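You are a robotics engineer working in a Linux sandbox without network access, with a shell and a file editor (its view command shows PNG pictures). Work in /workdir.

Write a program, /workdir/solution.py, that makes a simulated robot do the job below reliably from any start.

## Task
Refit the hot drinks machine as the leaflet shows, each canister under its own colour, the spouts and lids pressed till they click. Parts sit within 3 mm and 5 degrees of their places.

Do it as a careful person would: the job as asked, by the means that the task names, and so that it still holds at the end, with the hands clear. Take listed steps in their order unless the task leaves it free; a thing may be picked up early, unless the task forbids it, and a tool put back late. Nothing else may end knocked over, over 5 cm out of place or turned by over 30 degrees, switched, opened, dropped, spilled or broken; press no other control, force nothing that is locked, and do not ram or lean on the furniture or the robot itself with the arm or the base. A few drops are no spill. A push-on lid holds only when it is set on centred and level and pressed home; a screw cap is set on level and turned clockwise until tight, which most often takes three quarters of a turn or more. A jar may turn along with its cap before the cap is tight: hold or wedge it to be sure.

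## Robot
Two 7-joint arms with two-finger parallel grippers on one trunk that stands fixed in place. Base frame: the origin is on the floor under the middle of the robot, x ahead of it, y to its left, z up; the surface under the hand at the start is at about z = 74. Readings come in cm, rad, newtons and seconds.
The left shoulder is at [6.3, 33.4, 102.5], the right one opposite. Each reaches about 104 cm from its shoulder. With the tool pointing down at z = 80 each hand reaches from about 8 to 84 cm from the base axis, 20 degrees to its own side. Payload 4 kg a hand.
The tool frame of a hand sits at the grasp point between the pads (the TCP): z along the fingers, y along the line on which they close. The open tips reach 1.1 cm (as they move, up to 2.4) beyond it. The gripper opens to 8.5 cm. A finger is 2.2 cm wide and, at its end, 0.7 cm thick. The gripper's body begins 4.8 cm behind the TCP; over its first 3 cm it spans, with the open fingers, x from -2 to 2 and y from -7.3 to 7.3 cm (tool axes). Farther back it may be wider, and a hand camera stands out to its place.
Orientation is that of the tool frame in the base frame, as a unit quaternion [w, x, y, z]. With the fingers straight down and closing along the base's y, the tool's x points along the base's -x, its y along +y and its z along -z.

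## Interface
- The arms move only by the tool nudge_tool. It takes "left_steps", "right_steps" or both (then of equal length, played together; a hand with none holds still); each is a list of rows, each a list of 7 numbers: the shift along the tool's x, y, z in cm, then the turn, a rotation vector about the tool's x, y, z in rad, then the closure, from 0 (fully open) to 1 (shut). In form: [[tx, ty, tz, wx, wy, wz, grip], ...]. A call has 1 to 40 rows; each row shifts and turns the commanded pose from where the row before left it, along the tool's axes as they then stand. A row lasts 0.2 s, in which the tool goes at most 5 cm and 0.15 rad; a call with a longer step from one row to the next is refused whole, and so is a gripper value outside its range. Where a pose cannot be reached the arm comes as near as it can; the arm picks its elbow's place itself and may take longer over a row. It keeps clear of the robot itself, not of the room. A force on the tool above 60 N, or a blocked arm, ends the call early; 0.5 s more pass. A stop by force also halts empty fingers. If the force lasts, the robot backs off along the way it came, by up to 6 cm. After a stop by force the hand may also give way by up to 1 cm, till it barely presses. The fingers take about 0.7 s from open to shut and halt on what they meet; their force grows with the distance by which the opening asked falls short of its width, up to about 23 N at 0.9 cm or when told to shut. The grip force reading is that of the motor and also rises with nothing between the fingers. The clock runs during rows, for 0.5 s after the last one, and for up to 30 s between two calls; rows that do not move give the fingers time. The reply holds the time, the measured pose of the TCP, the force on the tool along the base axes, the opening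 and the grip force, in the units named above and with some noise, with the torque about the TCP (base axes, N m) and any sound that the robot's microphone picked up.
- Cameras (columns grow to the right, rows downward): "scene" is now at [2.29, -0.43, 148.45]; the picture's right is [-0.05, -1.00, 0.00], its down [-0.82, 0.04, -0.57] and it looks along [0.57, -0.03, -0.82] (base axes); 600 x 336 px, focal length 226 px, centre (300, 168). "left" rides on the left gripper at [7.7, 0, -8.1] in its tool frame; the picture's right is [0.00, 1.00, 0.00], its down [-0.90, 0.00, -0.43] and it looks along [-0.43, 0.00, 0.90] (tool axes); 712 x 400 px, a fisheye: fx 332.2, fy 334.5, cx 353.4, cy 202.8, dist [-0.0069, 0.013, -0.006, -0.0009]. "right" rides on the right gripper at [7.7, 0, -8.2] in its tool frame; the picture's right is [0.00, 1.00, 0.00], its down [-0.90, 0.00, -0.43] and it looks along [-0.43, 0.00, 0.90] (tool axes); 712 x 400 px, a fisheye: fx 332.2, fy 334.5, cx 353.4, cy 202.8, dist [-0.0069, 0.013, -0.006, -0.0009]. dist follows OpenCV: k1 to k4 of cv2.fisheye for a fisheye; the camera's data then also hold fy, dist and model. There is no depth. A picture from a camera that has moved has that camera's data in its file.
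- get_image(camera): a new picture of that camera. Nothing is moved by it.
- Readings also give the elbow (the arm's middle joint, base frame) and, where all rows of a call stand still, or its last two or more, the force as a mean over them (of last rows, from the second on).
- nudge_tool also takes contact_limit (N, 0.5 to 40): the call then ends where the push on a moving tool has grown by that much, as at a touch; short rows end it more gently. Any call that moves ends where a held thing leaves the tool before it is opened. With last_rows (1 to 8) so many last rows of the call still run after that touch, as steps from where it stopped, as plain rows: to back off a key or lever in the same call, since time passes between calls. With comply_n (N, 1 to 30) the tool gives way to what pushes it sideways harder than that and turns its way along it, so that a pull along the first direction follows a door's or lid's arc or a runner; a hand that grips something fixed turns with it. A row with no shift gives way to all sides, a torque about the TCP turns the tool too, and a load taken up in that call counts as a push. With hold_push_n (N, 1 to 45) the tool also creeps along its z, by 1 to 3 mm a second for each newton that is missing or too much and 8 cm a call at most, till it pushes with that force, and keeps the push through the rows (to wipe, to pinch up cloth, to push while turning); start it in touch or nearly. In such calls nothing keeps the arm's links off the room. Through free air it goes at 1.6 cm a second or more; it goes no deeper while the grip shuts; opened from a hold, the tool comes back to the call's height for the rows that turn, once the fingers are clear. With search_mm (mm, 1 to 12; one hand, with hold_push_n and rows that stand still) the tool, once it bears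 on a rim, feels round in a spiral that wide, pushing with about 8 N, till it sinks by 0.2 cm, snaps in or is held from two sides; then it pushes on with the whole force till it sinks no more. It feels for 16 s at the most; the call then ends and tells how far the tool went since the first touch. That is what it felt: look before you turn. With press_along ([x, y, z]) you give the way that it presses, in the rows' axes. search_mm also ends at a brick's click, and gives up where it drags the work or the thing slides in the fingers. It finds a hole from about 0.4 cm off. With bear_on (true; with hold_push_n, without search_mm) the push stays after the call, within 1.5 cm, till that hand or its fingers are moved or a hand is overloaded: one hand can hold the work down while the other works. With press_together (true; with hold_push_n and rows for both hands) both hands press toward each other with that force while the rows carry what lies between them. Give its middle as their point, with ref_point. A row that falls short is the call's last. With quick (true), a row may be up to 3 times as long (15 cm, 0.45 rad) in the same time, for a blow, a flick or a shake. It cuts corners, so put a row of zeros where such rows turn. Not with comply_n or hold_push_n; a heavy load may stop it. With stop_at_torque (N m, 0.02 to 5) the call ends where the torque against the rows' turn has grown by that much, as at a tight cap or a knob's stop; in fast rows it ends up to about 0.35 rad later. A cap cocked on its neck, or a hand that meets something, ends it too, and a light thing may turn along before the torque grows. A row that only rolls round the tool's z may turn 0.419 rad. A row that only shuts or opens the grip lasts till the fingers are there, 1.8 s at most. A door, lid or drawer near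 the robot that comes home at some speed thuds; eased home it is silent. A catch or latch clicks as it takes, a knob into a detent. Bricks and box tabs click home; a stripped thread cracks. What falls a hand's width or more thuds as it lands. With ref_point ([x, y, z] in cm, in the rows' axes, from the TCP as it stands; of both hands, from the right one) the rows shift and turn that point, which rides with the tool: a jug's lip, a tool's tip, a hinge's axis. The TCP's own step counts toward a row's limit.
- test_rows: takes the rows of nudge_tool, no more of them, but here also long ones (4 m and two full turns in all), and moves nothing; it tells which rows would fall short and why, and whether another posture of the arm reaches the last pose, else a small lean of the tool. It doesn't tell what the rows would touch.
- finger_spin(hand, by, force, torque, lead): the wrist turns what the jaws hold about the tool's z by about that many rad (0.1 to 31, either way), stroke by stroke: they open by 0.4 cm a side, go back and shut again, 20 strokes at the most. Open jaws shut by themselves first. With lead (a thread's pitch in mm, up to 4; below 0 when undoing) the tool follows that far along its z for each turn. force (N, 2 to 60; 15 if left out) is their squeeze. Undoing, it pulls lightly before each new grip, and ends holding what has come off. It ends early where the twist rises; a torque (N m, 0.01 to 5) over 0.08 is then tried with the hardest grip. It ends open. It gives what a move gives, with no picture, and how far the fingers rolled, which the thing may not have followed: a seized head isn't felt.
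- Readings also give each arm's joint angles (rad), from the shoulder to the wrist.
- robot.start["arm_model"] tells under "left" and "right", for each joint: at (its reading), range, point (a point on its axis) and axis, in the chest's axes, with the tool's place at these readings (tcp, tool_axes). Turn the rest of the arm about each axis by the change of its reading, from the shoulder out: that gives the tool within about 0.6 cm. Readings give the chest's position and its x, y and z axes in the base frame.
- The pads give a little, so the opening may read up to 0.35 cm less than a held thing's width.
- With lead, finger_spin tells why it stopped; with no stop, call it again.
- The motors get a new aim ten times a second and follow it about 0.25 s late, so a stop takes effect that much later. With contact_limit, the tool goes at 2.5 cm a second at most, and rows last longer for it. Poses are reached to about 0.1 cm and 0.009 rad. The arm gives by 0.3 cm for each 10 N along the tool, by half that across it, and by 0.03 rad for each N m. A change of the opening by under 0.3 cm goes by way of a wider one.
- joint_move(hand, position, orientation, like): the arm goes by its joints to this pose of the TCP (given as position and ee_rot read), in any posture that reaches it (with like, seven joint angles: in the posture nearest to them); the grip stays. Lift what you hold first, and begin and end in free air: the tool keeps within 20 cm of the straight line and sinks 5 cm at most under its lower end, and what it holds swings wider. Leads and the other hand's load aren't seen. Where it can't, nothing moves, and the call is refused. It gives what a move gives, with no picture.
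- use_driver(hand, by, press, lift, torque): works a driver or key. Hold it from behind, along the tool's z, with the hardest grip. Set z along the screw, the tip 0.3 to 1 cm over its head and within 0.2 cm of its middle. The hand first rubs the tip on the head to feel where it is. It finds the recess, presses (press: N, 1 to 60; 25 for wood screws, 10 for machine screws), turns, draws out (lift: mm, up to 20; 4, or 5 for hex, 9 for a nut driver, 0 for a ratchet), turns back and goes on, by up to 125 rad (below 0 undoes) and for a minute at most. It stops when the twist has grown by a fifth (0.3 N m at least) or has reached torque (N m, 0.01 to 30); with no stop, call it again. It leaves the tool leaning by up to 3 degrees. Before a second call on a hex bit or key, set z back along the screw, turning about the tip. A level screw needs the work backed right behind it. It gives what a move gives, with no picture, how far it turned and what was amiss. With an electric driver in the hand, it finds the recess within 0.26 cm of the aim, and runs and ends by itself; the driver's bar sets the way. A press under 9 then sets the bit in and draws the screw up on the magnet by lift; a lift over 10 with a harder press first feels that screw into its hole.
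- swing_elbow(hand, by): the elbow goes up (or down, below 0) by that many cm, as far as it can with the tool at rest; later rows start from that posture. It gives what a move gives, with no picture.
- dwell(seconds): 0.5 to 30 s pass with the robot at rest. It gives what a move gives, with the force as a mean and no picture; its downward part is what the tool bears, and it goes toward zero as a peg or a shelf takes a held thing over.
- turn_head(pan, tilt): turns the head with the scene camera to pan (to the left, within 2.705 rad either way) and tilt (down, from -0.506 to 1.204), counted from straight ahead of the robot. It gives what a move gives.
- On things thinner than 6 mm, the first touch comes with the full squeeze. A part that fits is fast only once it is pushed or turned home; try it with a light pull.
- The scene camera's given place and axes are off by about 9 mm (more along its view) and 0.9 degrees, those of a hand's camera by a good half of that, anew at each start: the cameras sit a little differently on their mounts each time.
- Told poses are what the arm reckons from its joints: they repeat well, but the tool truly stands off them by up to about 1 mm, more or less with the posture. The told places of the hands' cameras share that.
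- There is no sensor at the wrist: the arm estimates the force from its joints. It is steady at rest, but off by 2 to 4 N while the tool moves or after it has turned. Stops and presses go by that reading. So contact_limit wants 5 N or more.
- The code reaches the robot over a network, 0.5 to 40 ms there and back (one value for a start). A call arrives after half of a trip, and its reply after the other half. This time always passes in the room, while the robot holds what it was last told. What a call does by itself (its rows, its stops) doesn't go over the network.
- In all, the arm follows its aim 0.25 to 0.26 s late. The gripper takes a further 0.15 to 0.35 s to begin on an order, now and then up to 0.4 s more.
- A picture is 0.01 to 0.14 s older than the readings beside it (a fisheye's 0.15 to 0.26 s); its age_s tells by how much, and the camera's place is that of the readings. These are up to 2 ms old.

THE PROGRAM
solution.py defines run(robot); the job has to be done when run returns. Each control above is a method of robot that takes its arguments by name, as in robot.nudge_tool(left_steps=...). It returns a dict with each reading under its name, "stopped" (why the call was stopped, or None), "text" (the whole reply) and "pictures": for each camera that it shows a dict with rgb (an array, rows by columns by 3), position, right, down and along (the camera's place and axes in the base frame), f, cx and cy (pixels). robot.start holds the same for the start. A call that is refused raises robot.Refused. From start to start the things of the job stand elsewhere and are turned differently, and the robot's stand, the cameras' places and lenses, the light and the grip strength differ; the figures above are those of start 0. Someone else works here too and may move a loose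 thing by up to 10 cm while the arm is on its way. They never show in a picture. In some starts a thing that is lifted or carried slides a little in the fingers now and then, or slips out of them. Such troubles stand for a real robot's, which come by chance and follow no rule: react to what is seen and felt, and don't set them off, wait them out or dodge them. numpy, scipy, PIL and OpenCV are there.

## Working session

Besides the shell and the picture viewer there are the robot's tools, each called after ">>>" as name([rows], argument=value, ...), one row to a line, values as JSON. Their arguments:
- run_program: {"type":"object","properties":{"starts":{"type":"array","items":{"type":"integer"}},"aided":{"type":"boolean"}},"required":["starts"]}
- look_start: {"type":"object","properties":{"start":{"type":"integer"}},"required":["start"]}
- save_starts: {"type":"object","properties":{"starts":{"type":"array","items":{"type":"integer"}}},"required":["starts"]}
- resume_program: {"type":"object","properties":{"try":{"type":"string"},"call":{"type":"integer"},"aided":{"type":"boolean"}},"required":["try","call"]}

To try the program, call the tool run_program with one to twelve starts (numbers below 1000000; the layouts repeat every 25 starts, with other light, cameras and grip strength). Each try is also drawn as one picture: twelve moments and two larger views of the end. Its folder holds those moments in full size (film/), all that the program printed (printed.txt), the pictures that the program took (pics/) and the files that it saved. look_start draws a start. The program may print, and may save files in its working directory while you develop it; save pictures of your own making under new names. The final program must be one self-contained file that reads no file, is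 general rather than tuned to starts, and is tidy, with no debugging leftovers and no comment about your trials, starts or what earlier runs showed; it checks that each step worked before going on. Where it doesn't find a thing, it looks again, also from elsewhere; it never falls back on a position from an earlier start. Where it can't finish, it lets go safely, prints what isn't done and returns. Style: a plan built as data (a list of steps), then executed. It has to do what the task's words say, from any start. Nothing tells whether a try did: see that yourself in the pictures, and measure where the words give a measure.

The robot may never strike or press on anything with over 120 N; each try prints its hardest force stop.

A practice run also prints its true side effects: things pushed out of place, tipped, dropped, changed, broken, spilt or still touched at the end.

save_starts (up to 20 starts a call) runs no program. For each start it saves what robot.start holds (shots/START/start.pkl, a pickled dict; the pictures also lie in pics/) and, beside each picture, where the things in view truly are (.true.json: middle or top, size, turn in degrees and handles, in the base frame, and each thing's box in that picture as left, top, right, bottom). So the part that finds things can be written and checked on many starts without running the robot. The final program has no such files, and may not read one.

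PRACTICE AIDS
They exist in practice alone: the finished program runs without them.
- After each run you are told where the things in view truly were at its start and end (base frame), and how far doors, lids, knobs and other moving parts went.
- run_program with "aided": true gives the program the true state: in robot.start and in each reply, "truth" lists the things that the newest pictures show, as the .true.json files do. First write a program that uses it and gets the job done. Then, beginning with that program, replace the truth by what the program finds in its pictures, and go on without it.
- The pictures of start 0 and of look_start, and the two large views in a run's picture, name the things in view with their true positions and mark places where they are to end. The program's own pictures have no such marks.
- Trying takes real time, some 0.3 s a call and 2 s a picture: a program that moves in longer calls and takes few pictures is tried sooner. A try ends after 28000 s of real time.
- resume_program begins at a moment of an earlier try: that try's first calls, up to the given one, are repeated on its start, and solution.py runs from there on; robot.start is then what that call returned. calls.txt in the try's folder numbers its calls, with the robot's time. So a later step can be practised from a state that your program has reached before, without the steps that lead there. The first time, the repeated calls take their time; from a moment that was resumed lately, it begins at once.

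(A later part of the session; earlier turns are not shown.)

>>> run_program(starts=[100,101,102,103,110,111,112,113,114,115,119,121])

```text
start 100: the program ran to its end; ended at 685 s after 343 calls; force stops 0; side effects: none; picture: runs/019_start100/film.png
truly, at the start (base frame, cm): mixing funnel middle [56.1, -19.3, 76.2], turned -81.0 degrees; steam trap middle [47.0, -14.6, 74.9], turned -129.0 degrees; tea canister middle [63.7, 20.4, 79.2], turned 73.0 degrees; powder chute middle [39.2, 8.8, 76.2], turned 141.0 degrees; mixing funnel middle [56.7, -28.2, 76.2], turned -84.0 degrees; steam trap middle [47.2, -30.9, 74.9], turned -86.0 degrees; coffee canister middle [46.9, 16.7, 79.2], turned 92.0 degrees; powder chute middle [52.6, 30.2, 76.2], turned -3.0 degrees; drip tray middle [37.2, -23.9, 75.3], turned -88.0 degrees; drip grille middle [36.8, -4.3, 75.0], turned 91.0 degrees; whipper spout middle [66.8, -37.8, 76.3], turned 114.0 degrees; canister lid middle [40.1, 27.9, 75.2], turned -16.0 degrees; whipper spout middle [47.1, -38.9, 76.3], turned -94.0 degrees; canister lid middle [77.2, 34.3, 75.2], turned 82.0 degrees
truly, at the end (base frame, cm): mixing funnel middle [51.8, 4.4, 89.6], turned -66.0 degrees; steam trap middle [51.8, -4.4, 92.1], turned 127.0 degrees; tea canister middle [60.6, 4.4, 98.8], turned -90.0 degrees; powder chute middle [53.0, -4.4, 94.5], turned -90.0 degrees; mixing funnel middle [51.8, -4.4, 89.6], turned -113.0 degrees; steam trap middle [51.8, 4.4, 92.1], turned -55.0 degrees; coffee canister middle [60.6, -4.3, 98.8], turned -90.0 degrees; powder chute middle [53.0, 4.5, 94.5], turned -90.0 degrees; drip tray middle [49.7, 0.1, 76.5], turned 90.0 degrees; drip grille middle [49.8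, 0.2, 78.1], turned 90.0 degrees; canister lid middle [61.9, 4.4, 104.8], turned 91.0 degrees; canister lid middle [61.9, -4.3, 104.8], turned 89.0 degrees; peanut bar middle [41.5, -58.5, 74.8], turned 5.0 degrees; snack box left front ear middle [38.1, -76.5, 74.1], turned to -0.0 degrees (shut 90.0, open 0.0); snack box left inner wall middle [48.0, -68.3, 74.1], turned to 0.0 degrees (shut 90.0, open 0.0); idli middle [51.2, 66.3, 75.5], turned -90.0 degrees
truly, parts that move: snack box left front ear turns from 90 (shut) to 0 (open) degrees: -0 at the start, -0 to -0 on the way, -0 at the end; snack box left inner wall turns from 90 (shut) to 0 (open) degrees: 0 at the start, 0 to 0 on the way, 0 at the end
real 1064 s, sim 685 s, calls 343 {'joint_move': 68, 'test_rows': 22, 'nudge_tool': 707, 'get_image': 190}

start 101: the program ran to its end; ended at 958 s after 460 calls; force stops 0; side effects: none; picture: runs/019_start101/film.png
truly, at the start (base frame, cm): mixing funnel middle [56.9, -17.2, 76.2], turned -128.0 degrees; steam trap middle [47.8, -19.1, 74.9], turned -98.0 degrees; tea canister middle [63.5, 13.6, 79.2], turned -79.0 degrees; powder chute middle [36.2, 36.1, 76.2], turned -2.0 degrees; mixing funnel middle [64.0, -33.8, 76.2], turned 88.0 degrees; steam trap middle [55.6, -31.7, 74.9], turned 62.0 degrees; coffee canister middle [83.7, 18.7, 79.2], turned 175.0 degrees; powder chute middle [59.3, 34.2, 76.2], turned 75.0 degrees; drip tray middle [38.3, -16.3, 75.3], turned 85.0 degrees; drip grille middle [37.4, 22.5, 75.0], turned 87.0 degrees; whipper spout middle [45.4, -38.5, 76.3], turned 70.0 degrees; canister lid middle [48.7, 26.7, 75.2], turned -4.0 degrees; whipper spout middle [66.4, -13.1, 76.3], turned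 59.0 degrees; canister lid middle [37.7, 0.9, 75.2], turned -9.0 degrees; spout holder middle [65.0, -22.5, 75.7], turned -90.0 degrees
truly, at the end (base frame, cm): mixing funnel middle [51.8, -4.4, 89.6], turned 154.0 degrees; steam trap middle [51.8, 4.4, 92.1], turned -82.0 degrees; tea canister middle [60.6, 4.4, 98.8], turned -90.0 degrees; powder chute middle [52.9, -4.4, 94.5], turned -90.0 degrees; mixing funnel middle [51.8, 4.4, 89.6], turned 118.0 degrees; steam trap middle [51.7, -4.4, 92.1], turned 123.0 degrees; coffee canister middle [60.6, -4.4, 98.8], turned -90.0 degrees; powder chute middle [53.0, 4.4, 94.5], turned -88.0 degrees; drip tray middle [49.7, -0.1, 76.5], turned -90.0 degrees; drip grille middle [49.8, 0.0, 78.1], turned 90.0 degrees; whipper spout middle [51.8, 4.4, 85.9], turned 55.0 degrees; canister lid middle [61.9, -4.4, 104.8], turned -90.0 degrees; whipper spout middle [51.8, -4.4, 85.9], turned -21.0 degrees; canister lid middle [61.9, 4.4, 104.8], turned 90.0 degrees; peanut bar middle [41.5, -58.5, 74.8], turned 5.0 degrees; snack box left front ear middle [38.1, -76.5, 74.1], turned to -0.0 degrees (shut 90.0, open 0.0)
truly, parts that move: snack box left front ear turns from 90 (shut) to 0 (open) degrees: -0 at the start, -0 to -0 on the way, -0 at the end; snack box left inner wall turns from 90 (shut) to 0 (open) degrees: 0 at the start, 0 to 0 on the way, 0 at the end; snack box left wall top turns from 90 (shut) to 0 (open) degrees: 0 at the start, 0 to 0 on the way, 0 at the end
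grille: the grille has been moved
grille: the grille has been moved
steam trap: stopped in row 14 (right hand): the held thing left the tool; the commanded pose is now the measured one
tea canister: stopped in row 1 (left hand): the held thing left the tool; the commanded pose is now the measured one
tea canister: stopped in row 11 (right hand): the held thing left the tool; the commanded pose is now the measured one
real 1313 s, sim 958 s, calls 460 {'joint_move': 87, 'test_rows': 43, 'nudge_tool': 786, 'get_image': 209}

start 102: the program ran to its end; ended at 644 s after 334 calls; force stops 0; side effects: none; picture: runs/019_start102/film.png
truly, at the start (base frame, cm): mixing funnel middle [45.8, 0.8, 76.2], turned 16.0 degrees; steam trap middle [36.7, -3.8, 74.9], turned -94.0 degrees; tea canister middle [61.4, 30.8, 79.2], turned 80.0 degrees; powder chute middle [27.9, 25.2, 76.2], turned -163.0 degrees; mixing funnel middle [57.9, -22.3, 76.2], turned -69.0 degrees; steam trap middle [38.7, -16.5, 74.9], turned -77.0 degrees; coffee canister middle [63.7, 41.5, 79.2], turned -98.0 degrees; powder chute middle [43.5, 47.5, 76.2], turned 91.0 degrees; drip tray middle [27.7, -8.5, 75.3], turned -87.0 degrees; drip grille middle [28.5, 10.6, 75.0], turned -97.0 degrees; whipper spout middle [60.5, -2.4, 76.3], turned -98.0 degrees; canister lid middle [38.5, 34.3, 75.2], turned -96.0 degrees; whipper spout middle [60.9, -9.4, 76.3], turned -176.0 degrees; canister lid middle [28.8, 45.1, 75.2], turned 20.0 degrees
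truly, at the end (base frame, cm): mixing funnel middle [41.8, 10.6, 89.6], turned -60.0 degrees; steam trap middle [41.9, 19.4, 92.1], turned -79.0 degrees; tea canister middle [50.6, 19.5, 98.8], turned -90.0 degrees; powder chute middle [43.0, 10.6, 94.5], turned -90.0 degrees; mixing funnel middle [41.8, 19.4, 89.6], turned -53.0 degrees; steam trap middle [41.9, 10.6, 92.1], turned -78.0 degrees; coffee canister middle [50.7, 10.6, 98.8], turned -90.0 degrees; powder chute middle [43.1, 19.4, 94.5], turned -90.0 degrees; drip tray middle [39.7, 14.9, 76.5], turned 90.0 degrees; drip grille middle [39.8, 14.9, 78.1], turned -90.0 degrees; canister lid middle [52.0, 19.5, 104.8], turned 89.0 degrees; canister lid middle [52.1, 10.6, 104.8], turned 90.0 degrees; snack box left front ear middle [28.1, -61.5, 74.1], turned to -0.0 degrees (shut 90.0, open 0.0); idli middle [41.2, 65.7, 75.5], turned -90.0 degrees; snack box front wall middle [28.0, -75.0, 74.1], turned to 0.0 degrees (shut 90.0, open 0.0); idli middle [41.2, 73.5, 75.5], turned -90.0 degrees
truly, parts that move: snack box left front ear turns from 90 (shut) to 0 (open) degrees: -0 at the start, -0 to -0 on the way, -0 at the end; snack box front wall turns from 90 (shut) to 0 (open) degrees: 0 at the start, 0 to 0 on the way, 0 at the end; snack box left inner wall turns from 90 (shut) to 0 (open) degrees: 0 at the start, 0 to 0 on the way, 0 at the end; snack box left outer wall turns from 90 (shut) to 0 (open) degrees: 0 at the start, 0 to 0 on the way, 0 at the end; snack box left wall top turns from 90 (shut) to 0 (open) degrees: 0 at the start, 0 to 0 on the way, 0 at the end
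real 1013 s, sim 644 s, calls 334 {'test_rows': 22, 'nudge_tool': 671, 'get_image': 203, 'joint_move': 38}

start 103: the program ran to its end; ended at 719 s after 361 calls; force stops 0; side effects: none; picture: runs/019_start103/film.png
truly, at the start (base frame, cm): mixing funnel middle [57.1, 11.3, 76.2], turned 152.0 degrees; steam trap middle [46.6, 12.1, 74.9], turned 13.0 degrees; tea canister middle [66.7, 40.4, 79.2], turned -114.0 degrees; powder chute middle [36.0, 44.3, 76.2], turned -3.0 degrees; mixing funnel middle [54.4, -13.4, 76.2], turned -101.0 degrees; steam trap middle [55.0, 1.5, 74.9], turned 133.0 degrees; coffee canister middle [74.0, 54.5, 79.2], turned -132.0 degrees; powder chute middle [52.1, 45.5, 76.2], turned -67.0 degrees; drip tray middle [40.4, -6.4, 75.3], turned -125.0 degrees; drip grille middle [37.9, 25.3, 75.0], turned -84.0 degrees; whipper spout middle [65.0, -10.0, 76.3], turned 52.0 degrees; canister lid middle [40.8, 62.1, 75.3], turned -5.0 degrees; whipper spout middle [68.3, -1.6, 76.3], turned 82.0 degrees; canister lid middle [50.8, 56.8, 75.2], turned 169.0 degrees; spout holder middle [65.0, 2.5, 75.7], turned -90.0 degrees
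truly, at the end (base frame, cm): mixing funnel middle [51.8, 20.6, 89.6], turned 77.0 degrees; steam trap middle [51.8, 20.6, 92.1], turned 103.0 degrees; tea canister middle [60.6, 29.4, 98.8], turned -90.0 degrees; powder chute middle [53.0, 20.7, 94.5], turned -90.0 degrees; mixing funnel middle [51.8, 29.4, 89.6], turned 79.0 degrees; steam trap middle [51.8, 29.5, 92.1], turned 163.0 degrees; coffee canister middle [60.6, 20.6, 98.8], turned -90.0 degrees; powder chute middle [52.9, 29.5, 94.5], turned -90.0 degrees; drip tray middle [49.7, 25.1, 76.5], turned 90.0 degrees; drip grille middle [49.8, 25.2, 78.1], turned 90.0 degrees; canister lid middle [61.9, 20.6, 104.8], turned 89.0 degrees; canister lid middle [61.9, 29.4, 104.8], turned -90.0 degrees; snack box front wall middle [38.0, -65.0, 74.1], turned to 0.0 degrees (shut 90.0, open 0.0); snack box right front ear middle [38.1, -78.5, 74.1], turned to -0.0 degrees (shut 90.0, open 0.0); snack box left front ear middle [38.1, -51.5, 74.1], turned to -0.0 degrees (shut 90.0, open 0.0); snack box middle [48.0, -65.0, 74.1], turned -90.0 degrees
truly, parts that move: snack box front wall turns from 90 (shut) to 0 (open) degrees: 0 at the start, 0 to 0 on the way, 0 at the end; snack box right front ear turns from 90 (shut) to 0 (open) degrees: -0 at the start, -0 to -0 on the way, -0 at the end; snack box left front ear turns from 90 (shut) to 0 (open) degrees: -0 at the start, -0 to -0 on the way, -0 at the end; snack box left outer wall turns from 90 (shut) to 0 (open) degrees: 0 at the start, 0 to 0 on the way, 0 at the end; snack box right outer wall turns from 90 (shut) to 0 (open) degrees: 0 at the start, 0 to 0 on the way, 0 at the end
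grille: the grille has been moved
grille: the grille isn't in the fingers as it should be
real 1094 s, sim 719 s, calls 361 {'test_rows': 28, 'nudge_tool': 741, 'get_image': 201, 'joint_move': 52}

start 110: the program ran to its end; ended at 768 s after 376 calls; force stops 0; side effects: none; picture: runs/019_start110/film.png
truly, at the start (base frame, cm): mixing funnel middle [62.5, -2.8, 76.2], turned 22.0 degrees; steam trap middle [49.5, -26.9, 74.9], turned 161.0 degrees; tea canister middle [59.4, 23.5, 79.2], turned 93.0 degrees; powder chute middle [40.4, 31.5, 76.2], turned -23.0 degrees; mixing funnel middle [60.3, -12.1, 76.2], turned -101.0 degrees; steam trap middle [52.3, -17.7, 74.9], turned -91.0 degrees; coffee canister middle [82.5, 31.4, 79.2], turned 10.0 degrees; powder chute middle [42.9, 42.8, 76.2], turned -3.0 degrees; drip tray middle [43.2, -13.0, 75.3], turned -92.0 degrees; drip grille middle [42.6, 15.4, 75.0], turned -97.0 degrees; whipper spout middle [66.1, -26.6, 76.3], turned 3.0 degrees; canister lid middle [67.3, 37.3, 75.2], turned 89.0 degrees; whipper spout middle [73.0, -23.4, 76.3], turned -14.0 degrees; canister lid middle [54.7, 34.2, 75.2], turned -63.0 degrees
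truly, at the end (base frame, cm): steam trap middle [56.7, 5.6, 92.1], turned 176.0 degrees; tea canister middle [65.6, 14.4, 98.8], turned -90.0 degrees; powder chute middle [57.9, 5.6, 94.5], turned -90.0 degrees; mixing funnel middle [56.8, 14.4, 89.6], turned -102.0 degrees; steam trap middle [56.7, 14.3, 92.1], turned -76.0 degrees; coffee canister middle [65.6, 5.6, 98.8], turned -90.0 degrees; powder chute middle [57.9, 14.4, 94.5], turned -90.0 degrees; drip tray middle [54.7, 9.9, 76.5], turned -90.0 degrees; drip grille middle [54.8, 9.9, 78.1], turned -90.0 degrees; canister lid middle [66.9, 5.6, 104.8], turned 90.0 degrees; canister lid middle [66.9, 14.4, 104.8], turned 90.0 degrees; snack box left front ear middle [43.1, -66.5, 74.1], turned to -0.0 degrees (shut 90.0, open 0.0); snack box front wall middle [43.0, -80.0, 74.1], turned to 0.0 degrees (shut 90.0, open 0.0); peanut bar middle [46.5, -48.5, 74.8], turned 5.0 degrees; snack box left outer wall middle [53.0, -65.8, 74.1], turned to 0.0 degrees (shut 90.0, open 0.0); snack box left wall top middle [53.0, -62.0, 74.1], turned to 0.0 degrees (shut 90.0, open 0.0)
truly, parts that move: snack box left front ear turns from 90 (shut) to 0 (open) degrees: -0 at the start, -0 to -0 on the way, -0 at the end; snack box front wall turns from 90 (shut) to 0 (open) degrees: 0 at the start, 0 to 0 on the way, 0 at the end; snack box left inner wall turns from 90 (shut) to 0 (open) degrees: 0 at the start, 0 to 0 on the way, 0 at the end; snack box left outer wall turns from 90 (shut) to 0 (open) degrees: 0 at the start, 0 to 0 on the way, 0 at the end; snack box left wall top turns from 90 (shut) to 0 (open) degrees: 0 at the start, 0 to 0 on the way, 0 at the end
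real 1152 s, sim 768 s, calls 376 {'test_rows': 54, 'nudge_tool': 691, 'get_image': 197, 'joint_move': 58}

start 111: the program ran to its end; ended at 843 s after 403 calls; force stops 0; side effects: none; picture: runs/019_start111/film.png
truly, at the start (base frame, cm): mixing funnel middle [62.1, -22.9, 76.2], turned -99.0 degrees; steam trap middle [51.5, -19.4, 74.9], turned -99.0 degrees; tea canister middle [74.4, 10.0, 79.2], turned -111.0 degrees; powder chute middle [40.9, 10.8, 76.2], turned 26.0 degrees; mixing funnel middle [56.0, -41.9, 76.2], turned -162.0 degrees; steam trap middle [73.9, -41.3, 74.9], turned -87.0 degrees; coffee canister middle [81.5, 23.1, 79.2], turned 48.0 degrees; powder chute middle [49.2, 29.4, 76.2], turned -168.0 degrees; drip tray middle [41.8, -31.0, 75.3], turned -94.0 degrees; drip grille middle [43.4, -4.6, 75.0], turned -95.0 degrees; whipper spout middle [68.9, -17.1, 76.3], turned -24.0 degrees; canister lid middle [52.2, 9.6, 75.2], turned -98.0 degrees; whipper spout middle [45.1, -18.8, 76.3], turned 1.0 degrees; canister lid middle [58.4, 25.8, 75.2], turned 37.0 degrees
truly, at the end (base frame, cm): tea canister middle [65.7, -0.5, 98.8], turned -90.0 degrees; coffee canister middle [65.6, -9.4, 98.8], turned -90.0 degrees; drip tray middle [54.7, -4.9, 76.5], turned 90.0 degrees; drip grille middle [54.8, -4.9, 78.1], turned -90.0 degrees; canister lid middle [67.0, -0.5, 104.8], turned -89.0 degrees; whipper spout middle [56.8, -0.6, 85.9], turned 16.0 degrees; canister lid middle [66.9, -9.4, 104.8], turned 89.0 degrees; peanut bar middle [46.5, -63.5, 74.8], turned 5.0 degrees; snack box left front ear middle [43.1, -81.5, 74.1], turned to -0.0 degrees (shut 90.0, open 0.0); snack box left inner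 wall middle [53.0, -73.3, 74.1], turned to 0.0 degrees (shut 90.0, open 0.0); idli middle [56.2, 61.3, 75.5], turned -90.0 degrees
truly, parts that move: snack box left front ear turns from 90 (shut) to 0 (open) degrees: -0 at the start, -0 to -0 on the way, -0 at the end; snack box left inner wall turns from 90 (shut) to 0 (open) degrees: 0 at the start, 0 to 0 on the way, 0 at the end
real 1194 s, sim 843 s, calls 403 {'joint_move': 58, 'test_rows': 38, 'nudge_tool': 752, 'get_image': 197}

start 112: the program ran to its end; ended at 2222 s after 843 calls; force stops 0; side effects: none; picture: runs/019_start112/film.png
truly, at the start (base frame, cm): mixing funnel middle [56.3, -25.5, 76.2], turned -89.0 degrees; steam trap middle [48.7, -27.8, 74.9], turned -98.0 degrees; tea canister middle [71.5, 13.3, 79.2], turned -83.0 degrees; powder chute middle [39.3, 16.6, 76.2], turned -95.0 degrees; mixing funnel middle [57.1, -37.0, 76.2], turned -18.0 degrees; steam trap middle [45.6, -45.9, 74.9], turned -12.0 degrees; coffee canister middle [79.3, 23.5, 79.2], turned -88.0 degrees; powder chute middle [45.5, 29.0, 76.2], turned 66.0 degrees; drip tray middle [38.1, -29.7, 75.3], turned -91.0 degrees; drip grille middle [36.4, -2.5, 75.0], turned -86.0 degrees; whipper spout middle [61.4, -16.7, 76.3], turned 170.0 degrees; canister lid middle [51.8, 9.3, 75.2], turned 85.0 degrees; whipper spout middle [59.1, -44.7, 76.3], turned 19.0 degrees; canister lid middle [59.5, 25.9, 75.2], turned -56.0 degrees
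truly, at the end (base frame, cm): mixing funnel middle [51.7, -0.6, 89.6], turned -54.0 degrees; steam trap middle [51.6, -0.5, 93.9], turned -174.0 degrees; tea canister middle [71.5, 13.3, 79.2], turned -83.0 degrees; powder chute middle [39.3, 16.6, 76.2], turned -95.0 degrees; mixing funnel middle [51.8, -9.3, 89.6], turned 13.0 degrees; steam trap middle [51.7, -0.6, 92.1], turned -173.0 degrees; coffee canister middle [79.3, 23.5, 79.2], turned -88.0 degrees; powder chute middle [45.5, 29.0, 76.2], turned 66.0 degrees; drip tray middle [49.7, -4.9, 76.5], turned 90.0 degrees; drip grille middle [49.8, -4.8, 78.1], turned -90.0 degrees; canister lid middle [51.8, 9.3, 75.2], turned 85.0 degrees; whipper spout middle [51.8, -0.6, 85.9], turned 6.0 degrees; canister lid middle [59.5, 25.9, 75.2], turned -56.0 degrees; peanut bar middle [41.5, -63.5, 74.8], turned 5.0 degrees; snack box left front ear middle [38.1, -81.5, 74.1], turned to -0.0 degrees (shut 90.0, open 0.0); idli middle [51.2, 61.3, 75.5], turned -90.0 degrees
truly, parts that move: snack box left front ear turns from 90 (shut) to 0 (open) degrees: -0 at the start, -0 to -0 on the way, -0 at the end; snack box left inner wall turns from 90 (shut) to 0 (open) degrees: 0 at the start, 0 to 0 on the way, 0 at the end
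grille: the grille has been moved
spout: no free way for the left hand
steam trap: the steam trap doesn't go in
steam trap: the steam trap doesn't go in
steam trap: the steam trap doesn't go in
steam trap: the steam trap doesn't go in
steam trap: the steam trap doesn't go in
steam trap: the steam trap doesn't go in
steam trap: the steam trap doesn't go in
steam trap: the steam trap doesn't go in
steam trap: the steam trap doesn't go in
giving up: the steam trap is nowhere to be seen
not done: the steam trap at (0, 4.4, 17.2) in the machine's frame
not done: the steam trap at (0, -4.4, 17.2) in the machine's frame
not done: the tea canister at (10.15, 4.4, 19.6) in the machine's frame
not done: the coffee canister at (10.15, -4.4, 19.6) in the machine's frame
not done: the chute at (0, 4.4, 18.3) in the machine's frame
not done: the chute at (0, -4.4, 18.3) in the machine's frame
not done: the lid at (10.15, 4.4, 29.5) in the machine's frame
not done: the lid at (10.15, -4.4, 29.5) in the machine's frame
real 3604 s, sim 2222 s, calls 843 {'test_rows': 71, 'nudge_tool': 2903, 'get_image': 300, 'joint_move': 121}

start 113: the program ran to its end; ended at 733 s after 357 calls; force stops 0; side effects: none; picture: runs/019_start113/film.png
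truly, at the start (base frame, cm): mixing funnel middle [59.5, -10.8, 76.2], turned 171.0 degrees; steam trap middle [48.9, -11.2, 74.9], turned -87.0 degrees; tea canister middle [69.8, 19.3, 79.2], turned 101.0 degrees; powder chute middle [44.9, 25.2, 76.2], turned 107.0 degrees; mixing funnel middle [56.2, -25.2, 76.2], turned 171.0 degrees; steam trap middle [47.9, -19.1, 74.9], turned -170.0 degrees; coffee canister middle [64.5, 34.6, 79.2], turned -126.0 degrees; powder chute middle [52.8, 38.4, 76.2], turned -160.0 degrees; drip tray middle [37.7, -27.5, 75.3], turned -86.0 degrees; drip grille middle [39.1, 3.5, 75.0], turned -92.0 degrees; whipper spout middle [70.6, -8.9, 76.9], turned -96.0 degrees; canister lid middle [55.0, 21.5, 75.2], turned 172.0 degrees; whipper spout middle [39.7, -12.4, 76.3], turned 17.0 degrees; canister lid middle [44.2, 36.5, 75.2], turned 19.0 degrees
truly, at the end (base frame, cm): mixing funnel middle [51.9, 0.6, 89.6], turned 81.0 degrees; steam trap middle [51.9, 0.6, 92.1], turned -132.0 degrees; tea canister middle [60.7, 9.4, 98.8], turned -90.0 degrees; powder chute middle [53.0, 9.4, 94.5], turned -90.0 degrees; mixing funnel middle [51.8, 9.4, 89.6], turned -175.0 degrees; steam trap middle [51.8, 9.4, 92.1], turned -140.0 degrees; coffee canister middle [60.6, 0.6, 98.8], turned -90.0 degrees; powder chute middle [53.1, 0.6, 94.5], turned -90.0 degrees; drip tray middle [49.7, 4.9, 76.5], turned 90.0 degrees; drip grille middle [49.8, 4.9, 78.1], turned -90.0 degrees; canister lid middle [62.0, 9.4, 104.8], turned -90.0 degrees; canister lid middle [61.9, 0.6, 104.8], turned -90.0 degrees; snack box left front ear middle [38.1, -71.5, 74.1], turned to -0.0 degrees (shut 90.0, open 0.0); peanut bar middle [41.5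, -53.5, 74.8], turned 5.0 degrees; snack box left wall top middle [48.0, -67.0, 74.1], turned to 0.0 degrees (shut 90.0, open 0.0); snack box left inner wall middle [48.0, -63.3, 74.1], turned to 0.0 degrees (shut 90.0, open 0.0)
truly, parts that move: snack box left front ear turns from 90 (shut) to 0 (open) degrees: -0 at the start, -0 to -0 on the way, -0 at the end; snack box left wall top turns from 90 (shut) to 0 (open) degrees: 0 at the start, 0 to 0 on the way, 0 at the end; snack box left inner wall turns from 90 (shut) to 0 (open) degrees: 0 at the start, 0 to 0 on the way, 0 at the end
real 1142 s, sim 734 s, calls 357 {'test_rows': 29, 'nudge_tool': 702, 'get_image': 192, 'joint_move': 47}

start 114: the program ran to its end; ended at 747 s after 365 calls; force stops 0; side effects: none; picture: runs/019_start114/film.png
truly, at the start (base frame, cm): mixing funnel middle [60.3, -20.8, 76.2], turned -85.0 degrees; steam trap middle [46.6, -37.9, 74.9], turned -28.0 degrees; tea canister middle [72.3, 17.7, 79.2], turned 105.0 degrees; powder chute middle [47.5, 12.7, 76.2], turned -96.0 degrees; mixing funnel middle [62.6, -33.1, 76.2], turned -76.0 degrees; steam trap middle [52.5, -25.4, 74.9], turned -87.0 degrees; coffee canister middle [67.6, 27.0, 79.2], turned -90.0 degrees; powder chute middle [40.7, 18.9, 76.2], turned -109.0 degrees; drip tray middle [42.8, -19.5, 75.3], turned -84.0 degrees; drip grille middle [44.6, -0.2, 75.0], turned -87.0 degrees; whipper spout middle [72.4, -31.8, 76.3], turned 41.0 degrees; canister lid middle [62.0, 34.8, 75.2], turned 88.0 degrees; whipper spout middle [72.9, -20.1, 76.7], turned 21.0 degrees; canister lid middle [53.0, 24.1, 75.2], turned 25.0 degrees
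truly, at the end (base frame, cm): steam trap middle [56.7, 4.4, 92.1], turned -43.0 degrees; tea canister middle [65.6, 4.4, 98.8], turned -89.0 degrees; powder chute middle [57.9, 4.3, 94.5], turned -90.0 degrees; steam trap middle [56.8, -4.4, 92.1], turned -71.0 degrees; coffee canister middle [65.6, -4.3, 98.8], turned -90.0 degrees; powder chute middle [57.9, -4.5, 94.5], turned -90.0 degrees; drip tray middle [54.7, 0.1, 76.5], turned 90.0 degrees; drip grille middle [54.8, 0.1, 78.1], turned -90.0 degrees; canister lid middle [66.9, 4.4, 104.8], turned -89.0 degrees; canister lid middle [66.9, -4.3, 104.8], turned 90.0 degrees; snack box left front ear middle [43.1, -76.5, 74.1], turned to -0.0 degrees (shut 90.0, open 0.0); peanut bar middle [46.5, -58.5, 74.8], turned 5.0 degrees; snack box left inner wall middle [53.0, -68.3, 74.1], turned to 0.0 degrees (shut 90.0, open 0.0); snack box left wall top middle [53.0, -72.0, 74.1], turned to 0.0 degrees (shut 90.0, open 0.0); idli middle [56.2, 66.3, 75.5], turned -90.0 degrees; snack box left outer wall middle [53.0, -75.8, 74.1], turned to 0.0 degrees (shut 90.0, open 0.0)
truly, parts that move: snack box left front ear turns from 90 (shut) to 0 (open) degrees: -0 at the start, -0 to -0 on the way, -0 at the end; snack box left inner wall turns from 90 (shut) to 0 (open) degrees: 0 at the start, 0 to 0 on the way, 0 at the end; snack box left wall top turns from 90 (shut) to 0 (open) degrees: 0 at the start, 0 to 0 on the way, 0 at the end; snack box left outer wall turns from 90 (shut) to 0 (open) degrees: 0 at the start, 0 to 0 on the way, 0 at the end
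real 1152 s, sim 747 s, calls 365 {'test_rows': 50, 'nudge_tool': 723, 'get_image': 198, 'joint_move': 59}

start 115: the program ran to its end; ended at 751 s after 370 calls; force stops 0; side effects: none; picture: runs/019_start115/film.png
truly, at the start (base frame, cm): mixing funnel middle [62.0, -18.7, 76.2], turned -88.0 degrees; steam trap middle [54.4, -22.4, 74.9], turned 93.0 degrees; tea canister middle [64.5, 13.9, 79.2], turned 83.0 degrees; powder chute middle [41.1, 15.6, 76.2], turned 50.0 degrees; mixing funnel middle [62.0, -26.7, 76.2], turned -87.0 degrees; steam trap middle [53.9, -38.3, 74.9], turned 155.0 degrees; coffee canister middle [80.4, 25.0, 79.2], turned 118.0 degrees; powder chute middle [60.2, 20.9, 76.2], turned -92.0 degrees; drip tray middle [42.5, -25.1, 75.3], turned -89.0 degrees; drip grille middle [42.5, -2.9, 75.0], turned -85.0 degrees; whipper spout middle [75.1, -24.2, 76.3], turned -116.0 degrees; canister lid middle [65.1, 31.9, 75.2], turned -11.0 degrees; whipper spout middle [62.3, -36.6, 76.3], turned 143.0 degrees; canister lid middle [42.9, 26.5, 75.2], turned -24.0 degrees
truly, at the end (base frame, cm): steam trap middle [56.9, 4.4, 92.1], turned 108.0 degrees; tea canister middle [65.6, 4.3, 98.8], turned -90.0 degrees; powder chute middle [58.1, 4.4, 94.5], turned -90.0 degrees; mixing funnel middle [56.8, 4.4, 89.6], turned -117.0 degrees; steam trap middle [56.8, -4.4, 92.1], turned -175.0 degrees; coffee canister middle [65.6, -4.4, 98.8], turned -90.0 degrees; powder chute middle [57.9, -4.4, 94.5], turned -90.0 degrees; drip tray middle [54.7, 0.1, 76.5], turned 90.0 degrees; drip grille middle [54.8, 0.2, 78.1], turned -90.0 degrees; canister lid middle [66.9, -4.4, 104.8], turned -90.0 degrees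; canister lid middle [66.9, 4.3, 104.8], turned -90.0 degrees; snack box left front ear middle [43.1, -76.5, 74.1], turned to -0.0 degrees (shut 90.0, open 0.0); peanut bar middle [46.5, -58.5, 74.8], turned 5.0 degrees; snack box left inner wall middle [53.0, -68.3, 74.1], turned to 0.0 degrees (shut 90.0, open 0.0); snack box left wall top middle [53.0, -72.0, 74.1], turned to 0.0 degrees (shut 90.0, open 0.0); snack box left outer wall middle [53.0, -75.8, 74.1], turned to 0.0 degrees (shut 90.0, open 0.0)
truly, parts that move: snack box left front ear turns from 90 (shut) to 0 (open) degrees: -0 at the start, -0 to -0 on the way, -0 at the end; snack box left inner wall turns from 90 (shut) to 0 (open) degrees: 0 at the start, 0 to 0 on the way, 0 at the end; snack box left wall top turns from 90 (shut) to 0 (open) degrees: 0 at the start, 0 to 0 on the way, 0 at the end; snack box left outer wall turns from 90 (shut) to 0 (open) degrees: 0 at the start, 0 to 0 on the way, 0 at the end
real 1197 s, sim 751 s, calls 370 {'test_rows': 54, 'nudge_tool': 700, 'get_image': 204, 'joint_move': 64}

start 119: the program ran to its end; ended at 894 s after 431 calls; force stops 0; side effects: none; picture: runs/019_start119/film.png
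truly, at the start (base frame, cm): mixing funnel middle [48.0, 0.1, 76.2], turned -89.0 degrees; steam trap middle [52.7, -18.0, 74.9], turned -90.0 degrees; tea canister middle [76.8, 15.2, 79.2], turned -91.0 degrees; powder chute middle [44.7, 10.1, 76.2], turned 168.0 degrees; mixing funnel middle [55.0, -40.8, 76.2], turned -153.0 degrees; steam trap middle [54.7, -27.4, 74.9], turned -42.0 degrees; coffee canister middle [69.0, 31.4, 79.2], turned -54.0 degrees; powder chute middle [62.5, 16.8, 76.2], turned 4.0 degrees; drip tray middle [42.8, -27.8, 75.3], turned -81.0 degrees; drip grille middle [39.7, -4.4, 75.0], turned -89.0 degrees; whipper spout middle [54.9, -11.7, 76.3], turned -165.0 degrees; canister lid middle [49.5, 20.2, 75.2], turned -65.0 degrees; whipper spout middle [60.8, -15.1, 76.3], turned -114.0 degrees; canister lid middle [54.7, 31.6, 75.2], turned 110.0 degrees; spout holder middle [70.0, -22.5, 75.7], turned -90.0 degrees
truly, at the end (base frame, cm): mixing funnel middle [56.8, -4.4, 89.6], turned -62.0 degrees; steam trap middle [56.8, -4.5, 92.1], turned -46.0 degrees; tea canister middle [65.6, 4.4, 98.8], turned -89.0 degrees; powder chute middle [58.0, 4.4, 94.5], turned -90.0 degrees; mixing funnel middle [56.8, 4.4, 89.6], turned -168.0 degrees; steam trap middle [56.8, 4.4, 92.1], turned -12.0 degrees; coffee canister middle [65.6, -4.4, 98.8], turned -90.0 degrees; powder chute middle [58.0, -4.4, 94.5], turned -90.0 degrees; drip tray middle [54.7, 0.1, 76.5], turned 90.0 degrees; drip grille middle [54.8, 0.1, 78.1], turned -90.0 degrees; canister lid middle [67.0, 4.4, 104.8], turned -89.0 degrees; canister lid middle [66.9, -4.4, 104.8], turned 90.0 degrees; snack box left front ear middle [43.1, -76.5, 74.1], turned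 to -0.0 degrees (shut 90.0, open 0.0); peanut bar middle [46.5, -58.5, 74.8], turned 5.0 degrees; snack box left inner wall middle [53.0, -68.3, 74.1], turned to 0.0 degrees (shut 90.0, open 0.0); snack box left wall top middle [53.0, -72.0, 74.1], turned to 0.0 degrees (shut 90.0, open 0.0)
truly, parts that move: snack box left front ear turns from 90 (shut) to 0 (open) degrees: -0 at the start, -0 to -0 on the way, -0 at the end; snack box left inner wall turns from 90 (shut) to 0 (open) degrees: 0 at the start, 0 to 0 on the way, 0 at the end; snack box left wall top turns from 90 (shut) to 0 (open) degrees: 0 at the start, 0 to 0 on the way, 0 at the end
drip tray: the drip tray has been moved
real 1199 s, sim 894 s, calls 431 {'joint_move': 100, 'test_rows': 34, 'nudge_tool': 746, 'get_image': 202}

start 121: the program ran to its end; ended at 774 s after 375 calls; force stops 0; side effects: none; picture: runs/019_start121/film.png
truly, at the start (base frame, cm): mixing funnel middle [55.3, -17.7, 76.2], turned -180.0 degrees; steam trap middle [47.9, -17.5, 74.9], turned -88.0 degrees; tea canister middle [66.2, 16.5, 79.2], turned -28.0 degrees; powder chute middle [35.1, 33.7, 76.2], turned -19.0 degrees; mixing funnel middle [55.8, -35.3, 76.2], turned -3.0 degrees; steam trap middle [50.9, -26.0, 74.9], turned -96.0 degrees; coffee canister middle [62.0, 33.6, 79.2], turned -101.0 degrees; powder chute middle [49.9, 32.4, 76.2], turned -40.0 degrees; drip tray middle [39.2, -29.1, 75.3], turned 91.0 degrees; drip grille middle [38.9, -3.3, 75.0], turned -83.0 degrees; whipper spout middle [70.4, -34.4, 76.3], turned 125.0 degrees; canister lid middle [42.4, 16.3, 75.2], turned -11.0 degrees; whipper spout middle [57.7, -28.0, 76.3], turned 102.0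 degrees; canister lid middle [53.3, 22.1, 75.2], turned -93.0 degrees
truly, at the end (base frame, cm): mixing funnel middle [51.8, -4.4, 89.6], turned 121.0 degrees; steam trap middle [51.8, -4.4, 92.1], turned -132.0 degrees; tea canister middle [60.6, 4.4, 98.8], turned -90.0 degrees; powder chute middle [52.9, -4.4, 94.5], turned -90.0 degrees; steam trap middle [51.8, 4.5, 92.1], turned -81.0 degrees; coffee canister middle [60.6, -4.3, 98.8], turned -90.0 degrees; powder chute middle [53.0, 4.5, 94.5], turned -90.0 degrees; drip tray middle [49.7, 0.1, 76.5], turned -90.0 degrees; drip grille middle [49.8, 0.2, 78.1], turned -90.0 degrees; canister lid middle [62.0, -4.3, 104.8], turned -91.0 degrees; canister lid middle [61.9, 4.4, 104.8], turned 90.0 degrees; peanut bar middle [41.5, -58.5, 74.8], turned 5.0 degrees; snack box left front ear middle [38.1, -76.5, 74.1], turned to -0.0 degrees (shut 90.0, open 0.0); snack box left inner wall middle [48.0, -68.3, 74.1], turned to 0.0 degrees (shut 90.0, open 0.0); idli middle [51.2, 66.3, 75.5], turned -90.0 degrees; snack box left wall top middle [48.0, -72.0, 74.1], turned to 0.0 degrees (shut 90.0, open 0.0)
truly, parts that move: snack box left front ear turns from 90 (shut) to 0 (open) degrees: -0 at the start, -0 to -0 on the way, -0 at the end; snack box left inner wall turns from 90 (shut) to 0 (open) degrees: 0 at the start, 0 to 0 on the way, 0 at the end; snack box left wall top turns from 90 (shut) to 0 (open) degrees: 0 at the start, 0 to 0 on the way, 0 at the end
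real 1171 s, sim 774 s, calls 375 {'test_rows': 25, 'nudge_tool': 732, 'joint_move': 83, 'get_image': 192}
```

```bash
cd /workdir; grep -n "move \|TROUBLE\|inspect\|moved" runs/019_start112/notes.txt | cut -c1-220 | head -80
```

```text
42:  47 #35 move drip tray right True 1.5 -90/0 90/0 0.3 2.3 2.3
61: 131 #66 inspect drip tray 125 level 0.73 [-0.    0.03 -0.    0.    0.   -0.  ] free 0.88 [-0.21  0.01  0.03  0.    0.03  0.  ] 
62: 131 #66 move grille left True 1.8 3/24 0/15 1.0 3.0 3.0
67: 138 #71 moved? grille 0.27 124 [36.4 -2.5 74. ] True
68: 138 #71 TROUBLE the grille has been moved
69: 138 #71 move grille left True 1.9 3/24 0/15 1.0 3.0 3.0
86: 184 #100 inspect grille 83 level 0.67 [-0.09  0.17  0.01  0.    0.    0.01] free 0.67 [-0.18  0.2   0.06 -0.01  0.    0.  ] 
87: 184 #100 move spout right True 0.3 15/0 0/0 3.2 5.2 5.2
104: 240 #123 inspect spout 34 level 0.82 [-0.02 -0.01  0.    0.    0.    0.  ] free 0.81 [-0.04  0.01  0.07  0.   -0.   -0.  ] 
105: 240 #123 move spout right False 3.6 -90/-49 -59/40 3.2 5.2 5.2
115: 289 #140 move spout left True 4.8 120/-51 0/38 3.2 5.2 5.2
119: 303 #145 TROUBLE no free way for the left hand
120: 303 #145 move spout right True 5.0 120/-51 -14/38 3.2 5.2 5.2
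138: 354 #167 inspect spout 34 level 0.85 [-0.03  0.    0.    0.    0.    0.  ] free 0.87 [ 0.   -0.01  0.04 -0.01 -0.02  0.  ] 
139: 354 #167 move funnel right True 0.0 -15/0 0/0 5.65 7.7 7.7
156: 390 #186 inspect funnel 111 level 0.94 [-0.06  0.01  0.01  0.    0.    0.  ] free 0.95 [-0.04  0.01  0.05 -0.   -0.01  0.  ] 
157: 390 #186 move funnel right True 0.1 -30/0 0/0 5.65 7.7 7.7
174: 420 #204 inspect funnel 112 level 0.94 [-0.02  0.05  0.01  0.    0.    0.  ] free 0.95 [-0.01  0.06  0.05  0.   -0.01  0.  ] 
175: 420 #204 move steam trap right True 0.9 15/0 0/0 5.7 7.7 7.7
230: 568 #253 TROUBLE the steam trap doesn't go in
235: 592 #267 move steam trap right True 1.3 -15/0 150/0 5.7 7.7 7.7
299: 768 #325 TROUBLE the steam trap doesn't go in
303: 784 #334 move steam trap right True 1.6 -15/0 -44/0 5.7 7.7 7.7
367: 963 #391 TROUBLE the steam trap doesn't go in
371: 982 #400 move steam trap right True 2.4 -15/0 45/0 5.7 7.7 7.7
433:1149 #454 TROUBLE the steam trap doesn't go in
438:1165 #464 move steam trap left True 2.4 119/-8 0/-8 5.7 7.7 7.7
494:1317 #516 TROUBLE the steam trap doesn't go in
498:1330 #525 move steam trap left True 2.3 -30/7 0/7 5.7 7.7 7.7
559:1493 #578 TROUBLE the steam trap doesn't go in
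564:1509 #588 move steam trap right True 1.9 -29/-15 -149/-15 5.7 7.7 7.7
627:1687 #644 TROUBLE the steam trap doesn't go in
631:1704 #653 move steam trap right True 1.9 -29/-15 -14/-15 5.7 7.7 7.7
694:1881 #708 TROUBLE the steam trap doesn't go in
698:1900 #717 move steam trap right True 1.6 -59/16 0/16 5.7 7.7 7.7
753:2045 #766 TROUBLE the steam trap doesn't go in
783:2196 #841 TROUBLE the steam trap is nowhere to be seen
```

View /workdir/runs/019_start112/film.png

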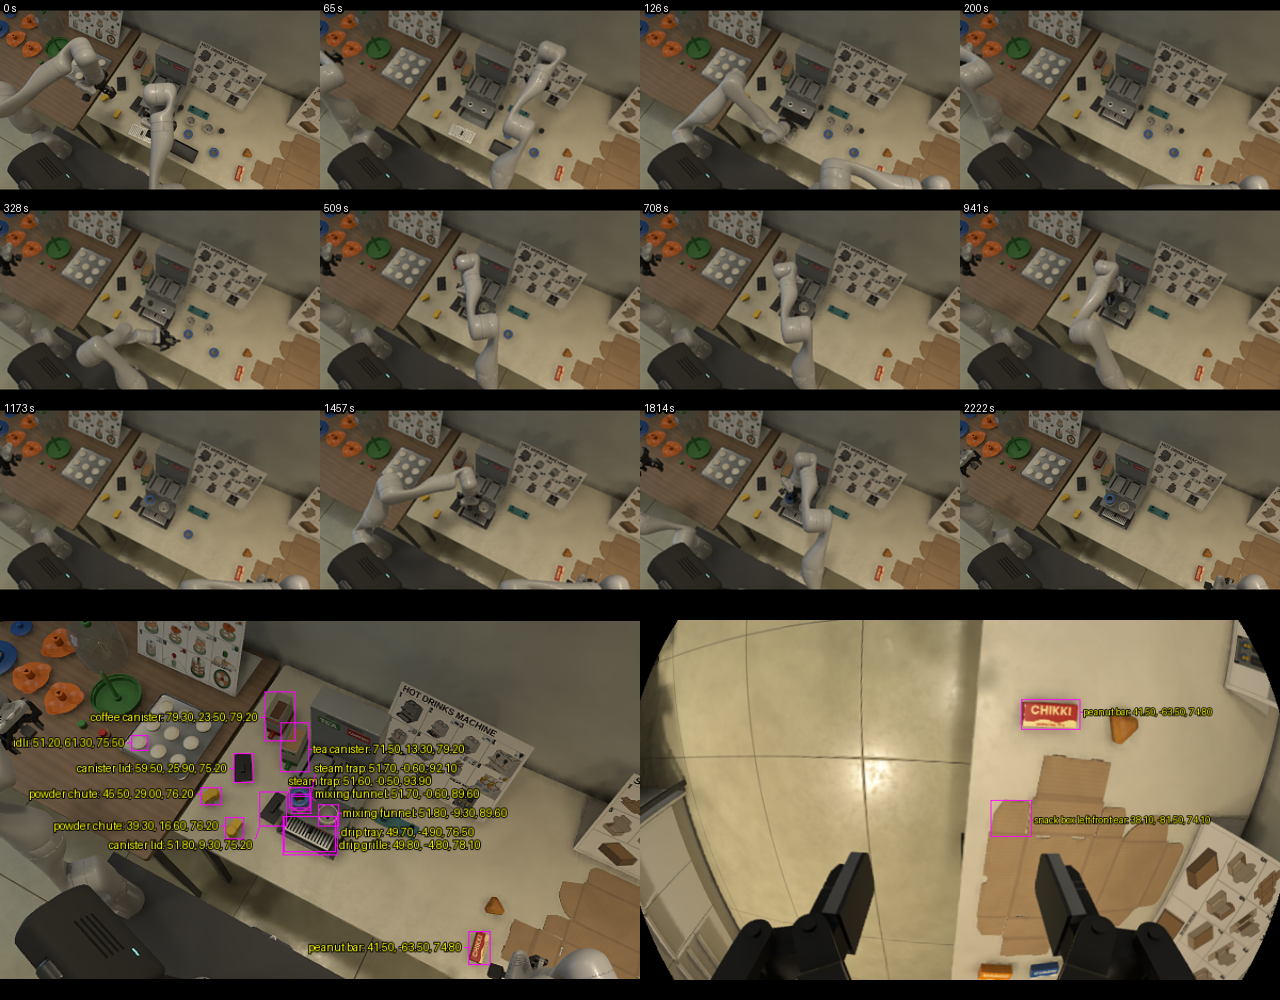

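```bash
cd /workdir; sed -n 175,250p runs/019_start112/notes.txt | cut -c1-200; sed -n 750,790p runs/019_start112/notes.txt | cut -c1-200
```

```text
 420 #204 move steam trap right True 0.9 15/0 0/0 5.7 7.7 7.7
 426 #206 travel right 14 [0.13 0.53] None
 426 #207 observe steam trap 0.86 54 [-0.07 -0.02  0.    0.    0.    0.  ] 
 430 #209 close 0.88 58 [-0.02 -0.01  0.    0.    0.    0.  ] 
 432 #210 grip right steam trap 5.63 [-2.8  0.9 -1.1]
 432 #211 held [ 0.82 58.  ] [-0.03 -0.02  0.    0.    0.   -0.  ] 
 440 #214 travel right 17 [0.35 0.53] None
 440 #215 register 0.91 292 [ 0.007  0.03  -0.031 -0.     0.001  0.001]
 440 #215 load steam trap 58 firm 0.11 sag 0.12 0.10 loose 0.86 [-0.01 -0.   -0.53  0.   -0.03  0.01] 
 440 #215 slid or stuck
 444 #216 posture [ 0.175  0.902 -1.124  1.038  0.754  1.609  2.086] [ 0.602  0.675  0.002  1.062 -0.021  1.435  2.553]
 450 #219 travel right 3 [0.06 0.3 ] None
 450 #220 register 0.88 211 [ 0.014  0.034 -0.012 -0.001  0.001  0.002]
 450 #220 load steam trap 58 firm 0.20 sag 0.15 0.11 loose 0.86 [-0.01 -0.01 -0.39  0.   -0.    0.  ] 
 450 #220 base funnel 0.91 73 [-0.    0.01  0.  ] 
 453 #222 register 0.91 178 [-0.018  0.033 -0.021 -0.     0.     0.   ]
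 453 #222 load steam trap 58 firm 0.83 sag 0.30 0.14 loose 0.85 [ 0.    0.01 -0.    0.   -0.   -0.  ] 
 453 #222 base funnel 0.85 49 [-0.02  0.    0.  ] 
 453 #222 aim [-0.08 -0.01 -0.37] [0.01 0.11]
 456 #223 touch [0.07 0.   0.7 ] [-3.4 -0.3  1.6] False
 473 #224 felt [-0.06 -0.08  0.63] [-0.6 -3.9  7. ] False
 474 #225 slid or stuck
 479 #228 travel right 3 [0.05 0.23] None
 479 #229 register 0.85 212 [ 0.026  0.054 -0.03   0.     0.001  0.002]
 479 #229 load steam trap 58 firm 0.83 sag 0.30 0.11 loose 0.83 [-0. -0. -0.  0. -0.  0.] 
 479 #229 base funnel 0.91 71 [0.02 0.05 0.  ] 
 482 #231 register 0.88 175 [-0.026  0.029 -0.046  0.     0.001  0.   ]
 482 #231 load steam trap 58 firm 0.83 sag 0.35 0.13 loose 0.84 [ 0.    0.01 -0.   -0.   -0.    0.  ] 
 482 #231 base funnel 0.84 53 [-0.01 -0.    0.  ] 
 482 #231 aim [-0.04  0.03  0.05] [0.04 0.1 ]
 484 #232 touch [-0.05  0.05  0.67] [0.9 0.3 1.3] False
 502 #233 felt [ 0.04 -0.    0.63] [-0.3 -0.2  6.5] False
 503 #234 slid or stuck
 508 #237 travel right 7 [0.02 0.41] None
 508 #238 register 0.93 234 [ 0.008  0.033 -0.005  0.001  0.001  0.   ]
 508 #238 load steam trap 58 firm 0.86 sag 0.32 0.14 loose 0.88 [ 0.   -0.01  0.   -0.    0.    0.  ] 
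 508 #238 base funnel 0.91 69 [ 0.02 -0.05  0.  ] 
 511 #240 register 0.95 210 [-0.023 -0.    -0.033  0.     0.001 -0.001]
 511 #240 load steam trap 58 firm 0.86 sag 0.34 0.19 loose 0.86 [ 0.   -0.01 -0.   -0.   -0.    0.  ] 
 511 #240 base funnel 0.87 48 [-0.01 -0.02  0.  ] 
 511 #240 aim [-0.03  0.01  0.04] [0.04 0.08]
 514 #241 touch [0.04 0.01 0.72] [-0.8 -1.4  0.7] False
 531 #242 felt [0.13 0.22 0.7 ] [-1.1 -4.3 10.4] False
 532 #243 slid or stuck
 541 #246 travel right 23 [0.07 0.31] None
 541 #247 register 0.9 265 [-0.017 -0.017 -0.037 -0.     0.001  0.   ]
 541 #247 load steam trap 58 firm 0.86 sag 0.39 0.17 loose 0.87 [ 0.   -0.    0.01  0.    0.    0.  ] 
 541 #247 base funnel 0.77 71 [0.03 0.08 0.  ] 
 544 #249 register 0.83 184 [-0.011  0.007 -0.035 -0.001  0.001  0.001]
 544 #249 load steam trap 58 firm 0.83 sag 0.28 0.14 loose 0.82 [ 0.  0.  0. -0.  0.  0.] 
 544 #249 base funnel 0.79 51 [0.02 0.02 0.  ] 
 544 #249 aim [0.01 0.08 0.05] [0.01 0.09]
 547 #250 touch [0.02 0.02 0.62] [-1.5 -0.8  0.5] False
 564 #251 felt [ 0.12 -0.14  0.53] [-5.4  3.6  6.8] False
 565 #252 slid or stuck
 568 #253 TROUBLE the steam trap doesn't go in
 570 #255 load steam trap 58 firm 0.85 sag 0.31 0.15 loose 0.87 [-0.   -0.01 -0.    0.   -0.    0.  ] 
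 581 #260 travel right 21 [0.1  0.28] None
 585 #263 travel right 13 [0.06 0.27] None
 592 #266 travel right 25 [0.09 0.3 ] None
 592 #267 move steam trap right True 1.3 -15/0 150/0 5.7 7.7 7.7
 596 #268 posture [ 0.812  0.503  0.93   1.714 -0.44   1.15  -1.33 ] [ 0.186  0.392 -0.     1.691 -0.005  1.06  -1.758]
 608 #272 travel right 39 [0.08 0.13] None
 608 #273 observe steam trap 0.89 54 [-0.04 -0.01  0.    0.    0.    0.  ] 
 612 #275 close 0.87 58 [-0.   -0.01  0.    0.    0.    0.  ] 
 614 #276 grip right steam trap 5.73 [-0.9 -1.2 -1.4]
 614 #277 held [ 0.87 58.  ] [-0.   -0.07  0.    0.    0.    0.  ] 
 618 #278 posture [-0.449  0.775 -0.888  1.848  0.763  0.901  2.07 ] [ 0.115  0.574 -0.     1.869 -0.003  0.698  2.765]
 629 #281 travel right 33 [0.13 0.26] None
 629 #282 register 0.8 175 [ 0.007  0.014 -0.016  0.     0.    -0.   ]
 629 #282 load steam trap 58 firm 0.79 sag 0.32 0.16 loose 0.78 [ 0.   -0.02 -0.    0.   -0.    0.  ] 
 629 #282 base funnel 0.39 72 [ 0.02 -0.08  0.  ] 
 631 #284 register 0.7 153 [ 0.02   0.02  -0.022  0.    -0.    -0.   ]
 631 #284 load steam trap 58 firm 0.61 sag 0.16 0.15 loose 0.80 [-0.01 -0.01 -0.01 -0.   -0.    0.  ] 
 631 #284 base funnel 0.62 51 [ 0.03 -0.09  0.  ] 
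 631 #284 aim [-0.01 -0.04  0.03] [0.11 0.04]
2024 #763 touch [0.03 0.02 1.75] [-0.8 -1.5 -0.2] False
2041 #764 felt [-0.11 -0.01  1.75] [ 3.4 -2.5  8.7] False
2042 #765 slid or stuck
2045 #766 TROUBLE the steam trap doesn't go in
2046 #768 load steam trap 60 firm 0.72 sag 0.16 0.33 loose 0.76 [-0.01  0.   -0.   -0.    0.    0.  ] 
2055 #773 travel right 9 [0.06 0.53] None
2059 #776 travel right 13 [0.19 0.61] None
2066 #779 travel right 25 [0.05 0.41] None
2066 #780 posture [ 1.009  0.365  0.787  1.847 -0.298  1.054 -1.681] [ 0.421  0.307 -0.001  1.826 -0.003  1.012 -1.997]
2075 #783 travel right 14 [0.07 0.17] None
2079 #785 travel left 13 [0.06 0.18] None
2079 #786 posture [ 2.566 -0.464  1.799  1.59   0.457  1.45   2.339] [ 0.355  0.221 -0.     1.562  0.003  1.358  2.782]
2089 #789 travel left 13 [0.15 0.57] None
2093 #792 travel left 13 [0.09 0.42] None
2098 #795 travel left 9 [0.1  0.43] None
2098 #796 posture [ 0.389  0.956  0.618  0.466 -0.503  1.789 -1.262] [ 0.261  0.943  0.006  0.446 -0.     1.755 -1.401]
2103 #799 travel left 5 [0.05 0.34] None
2113 #803 travel left 40 [0.13 0.22] None
2113 #804 posture [ 0.305  0.808 -1.019  1.457  0.7    1.269  1.742] [ 0.843  0.579  0.001  1.479 -0.002  1.085  2.294]
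2123 #807 travel left 10 [0.08 0.13] None
2126 #810 travel left 6 [0.03 0.12] None
2130 #813 travel left 15 [0.19 0.51] None
2130 #813 posture [-0.428  0.225  0.726  1.478 -0.15   1.496 -1.847] [-0.989  0.199 -0.001  1.462 -0.003  1.481 -2.011]
2137 #816 travel right 11 [0.07 0.31] None
2151 #819 travel right 37 [0.15 0.36] None
2155 #822 travel right 13 [0.02 0.26] None
2159 #825 travel right 13 [0.04 0.23] None
2159 #826 posture [ 0.377  0.73   0.557  0.939 -0.363  1.555 -1.503] [ 0.144  0.701  0.003  0.924 -0.005  1.516 -1.707]
2169 #829 travel right 4 [0.05 0.3 ] None
2179 #833 travel right 39 [0.11 0.13] None
2179 #834 posture [ 0.016  0.719 -1.127  1.71   0.703  1.176  1.806] [0.693 0.438 0.    1.735 0.002 0.967 2.452]
2186 #837 travel right 10 [0.16 0.12] None
2196 #840 travel right 6 [0.1  0.32] None
2196 #841 TROUBLE the steam trap is nowhere to be seen
2222 #843 travel right 14 [0.14 0.25] None
```

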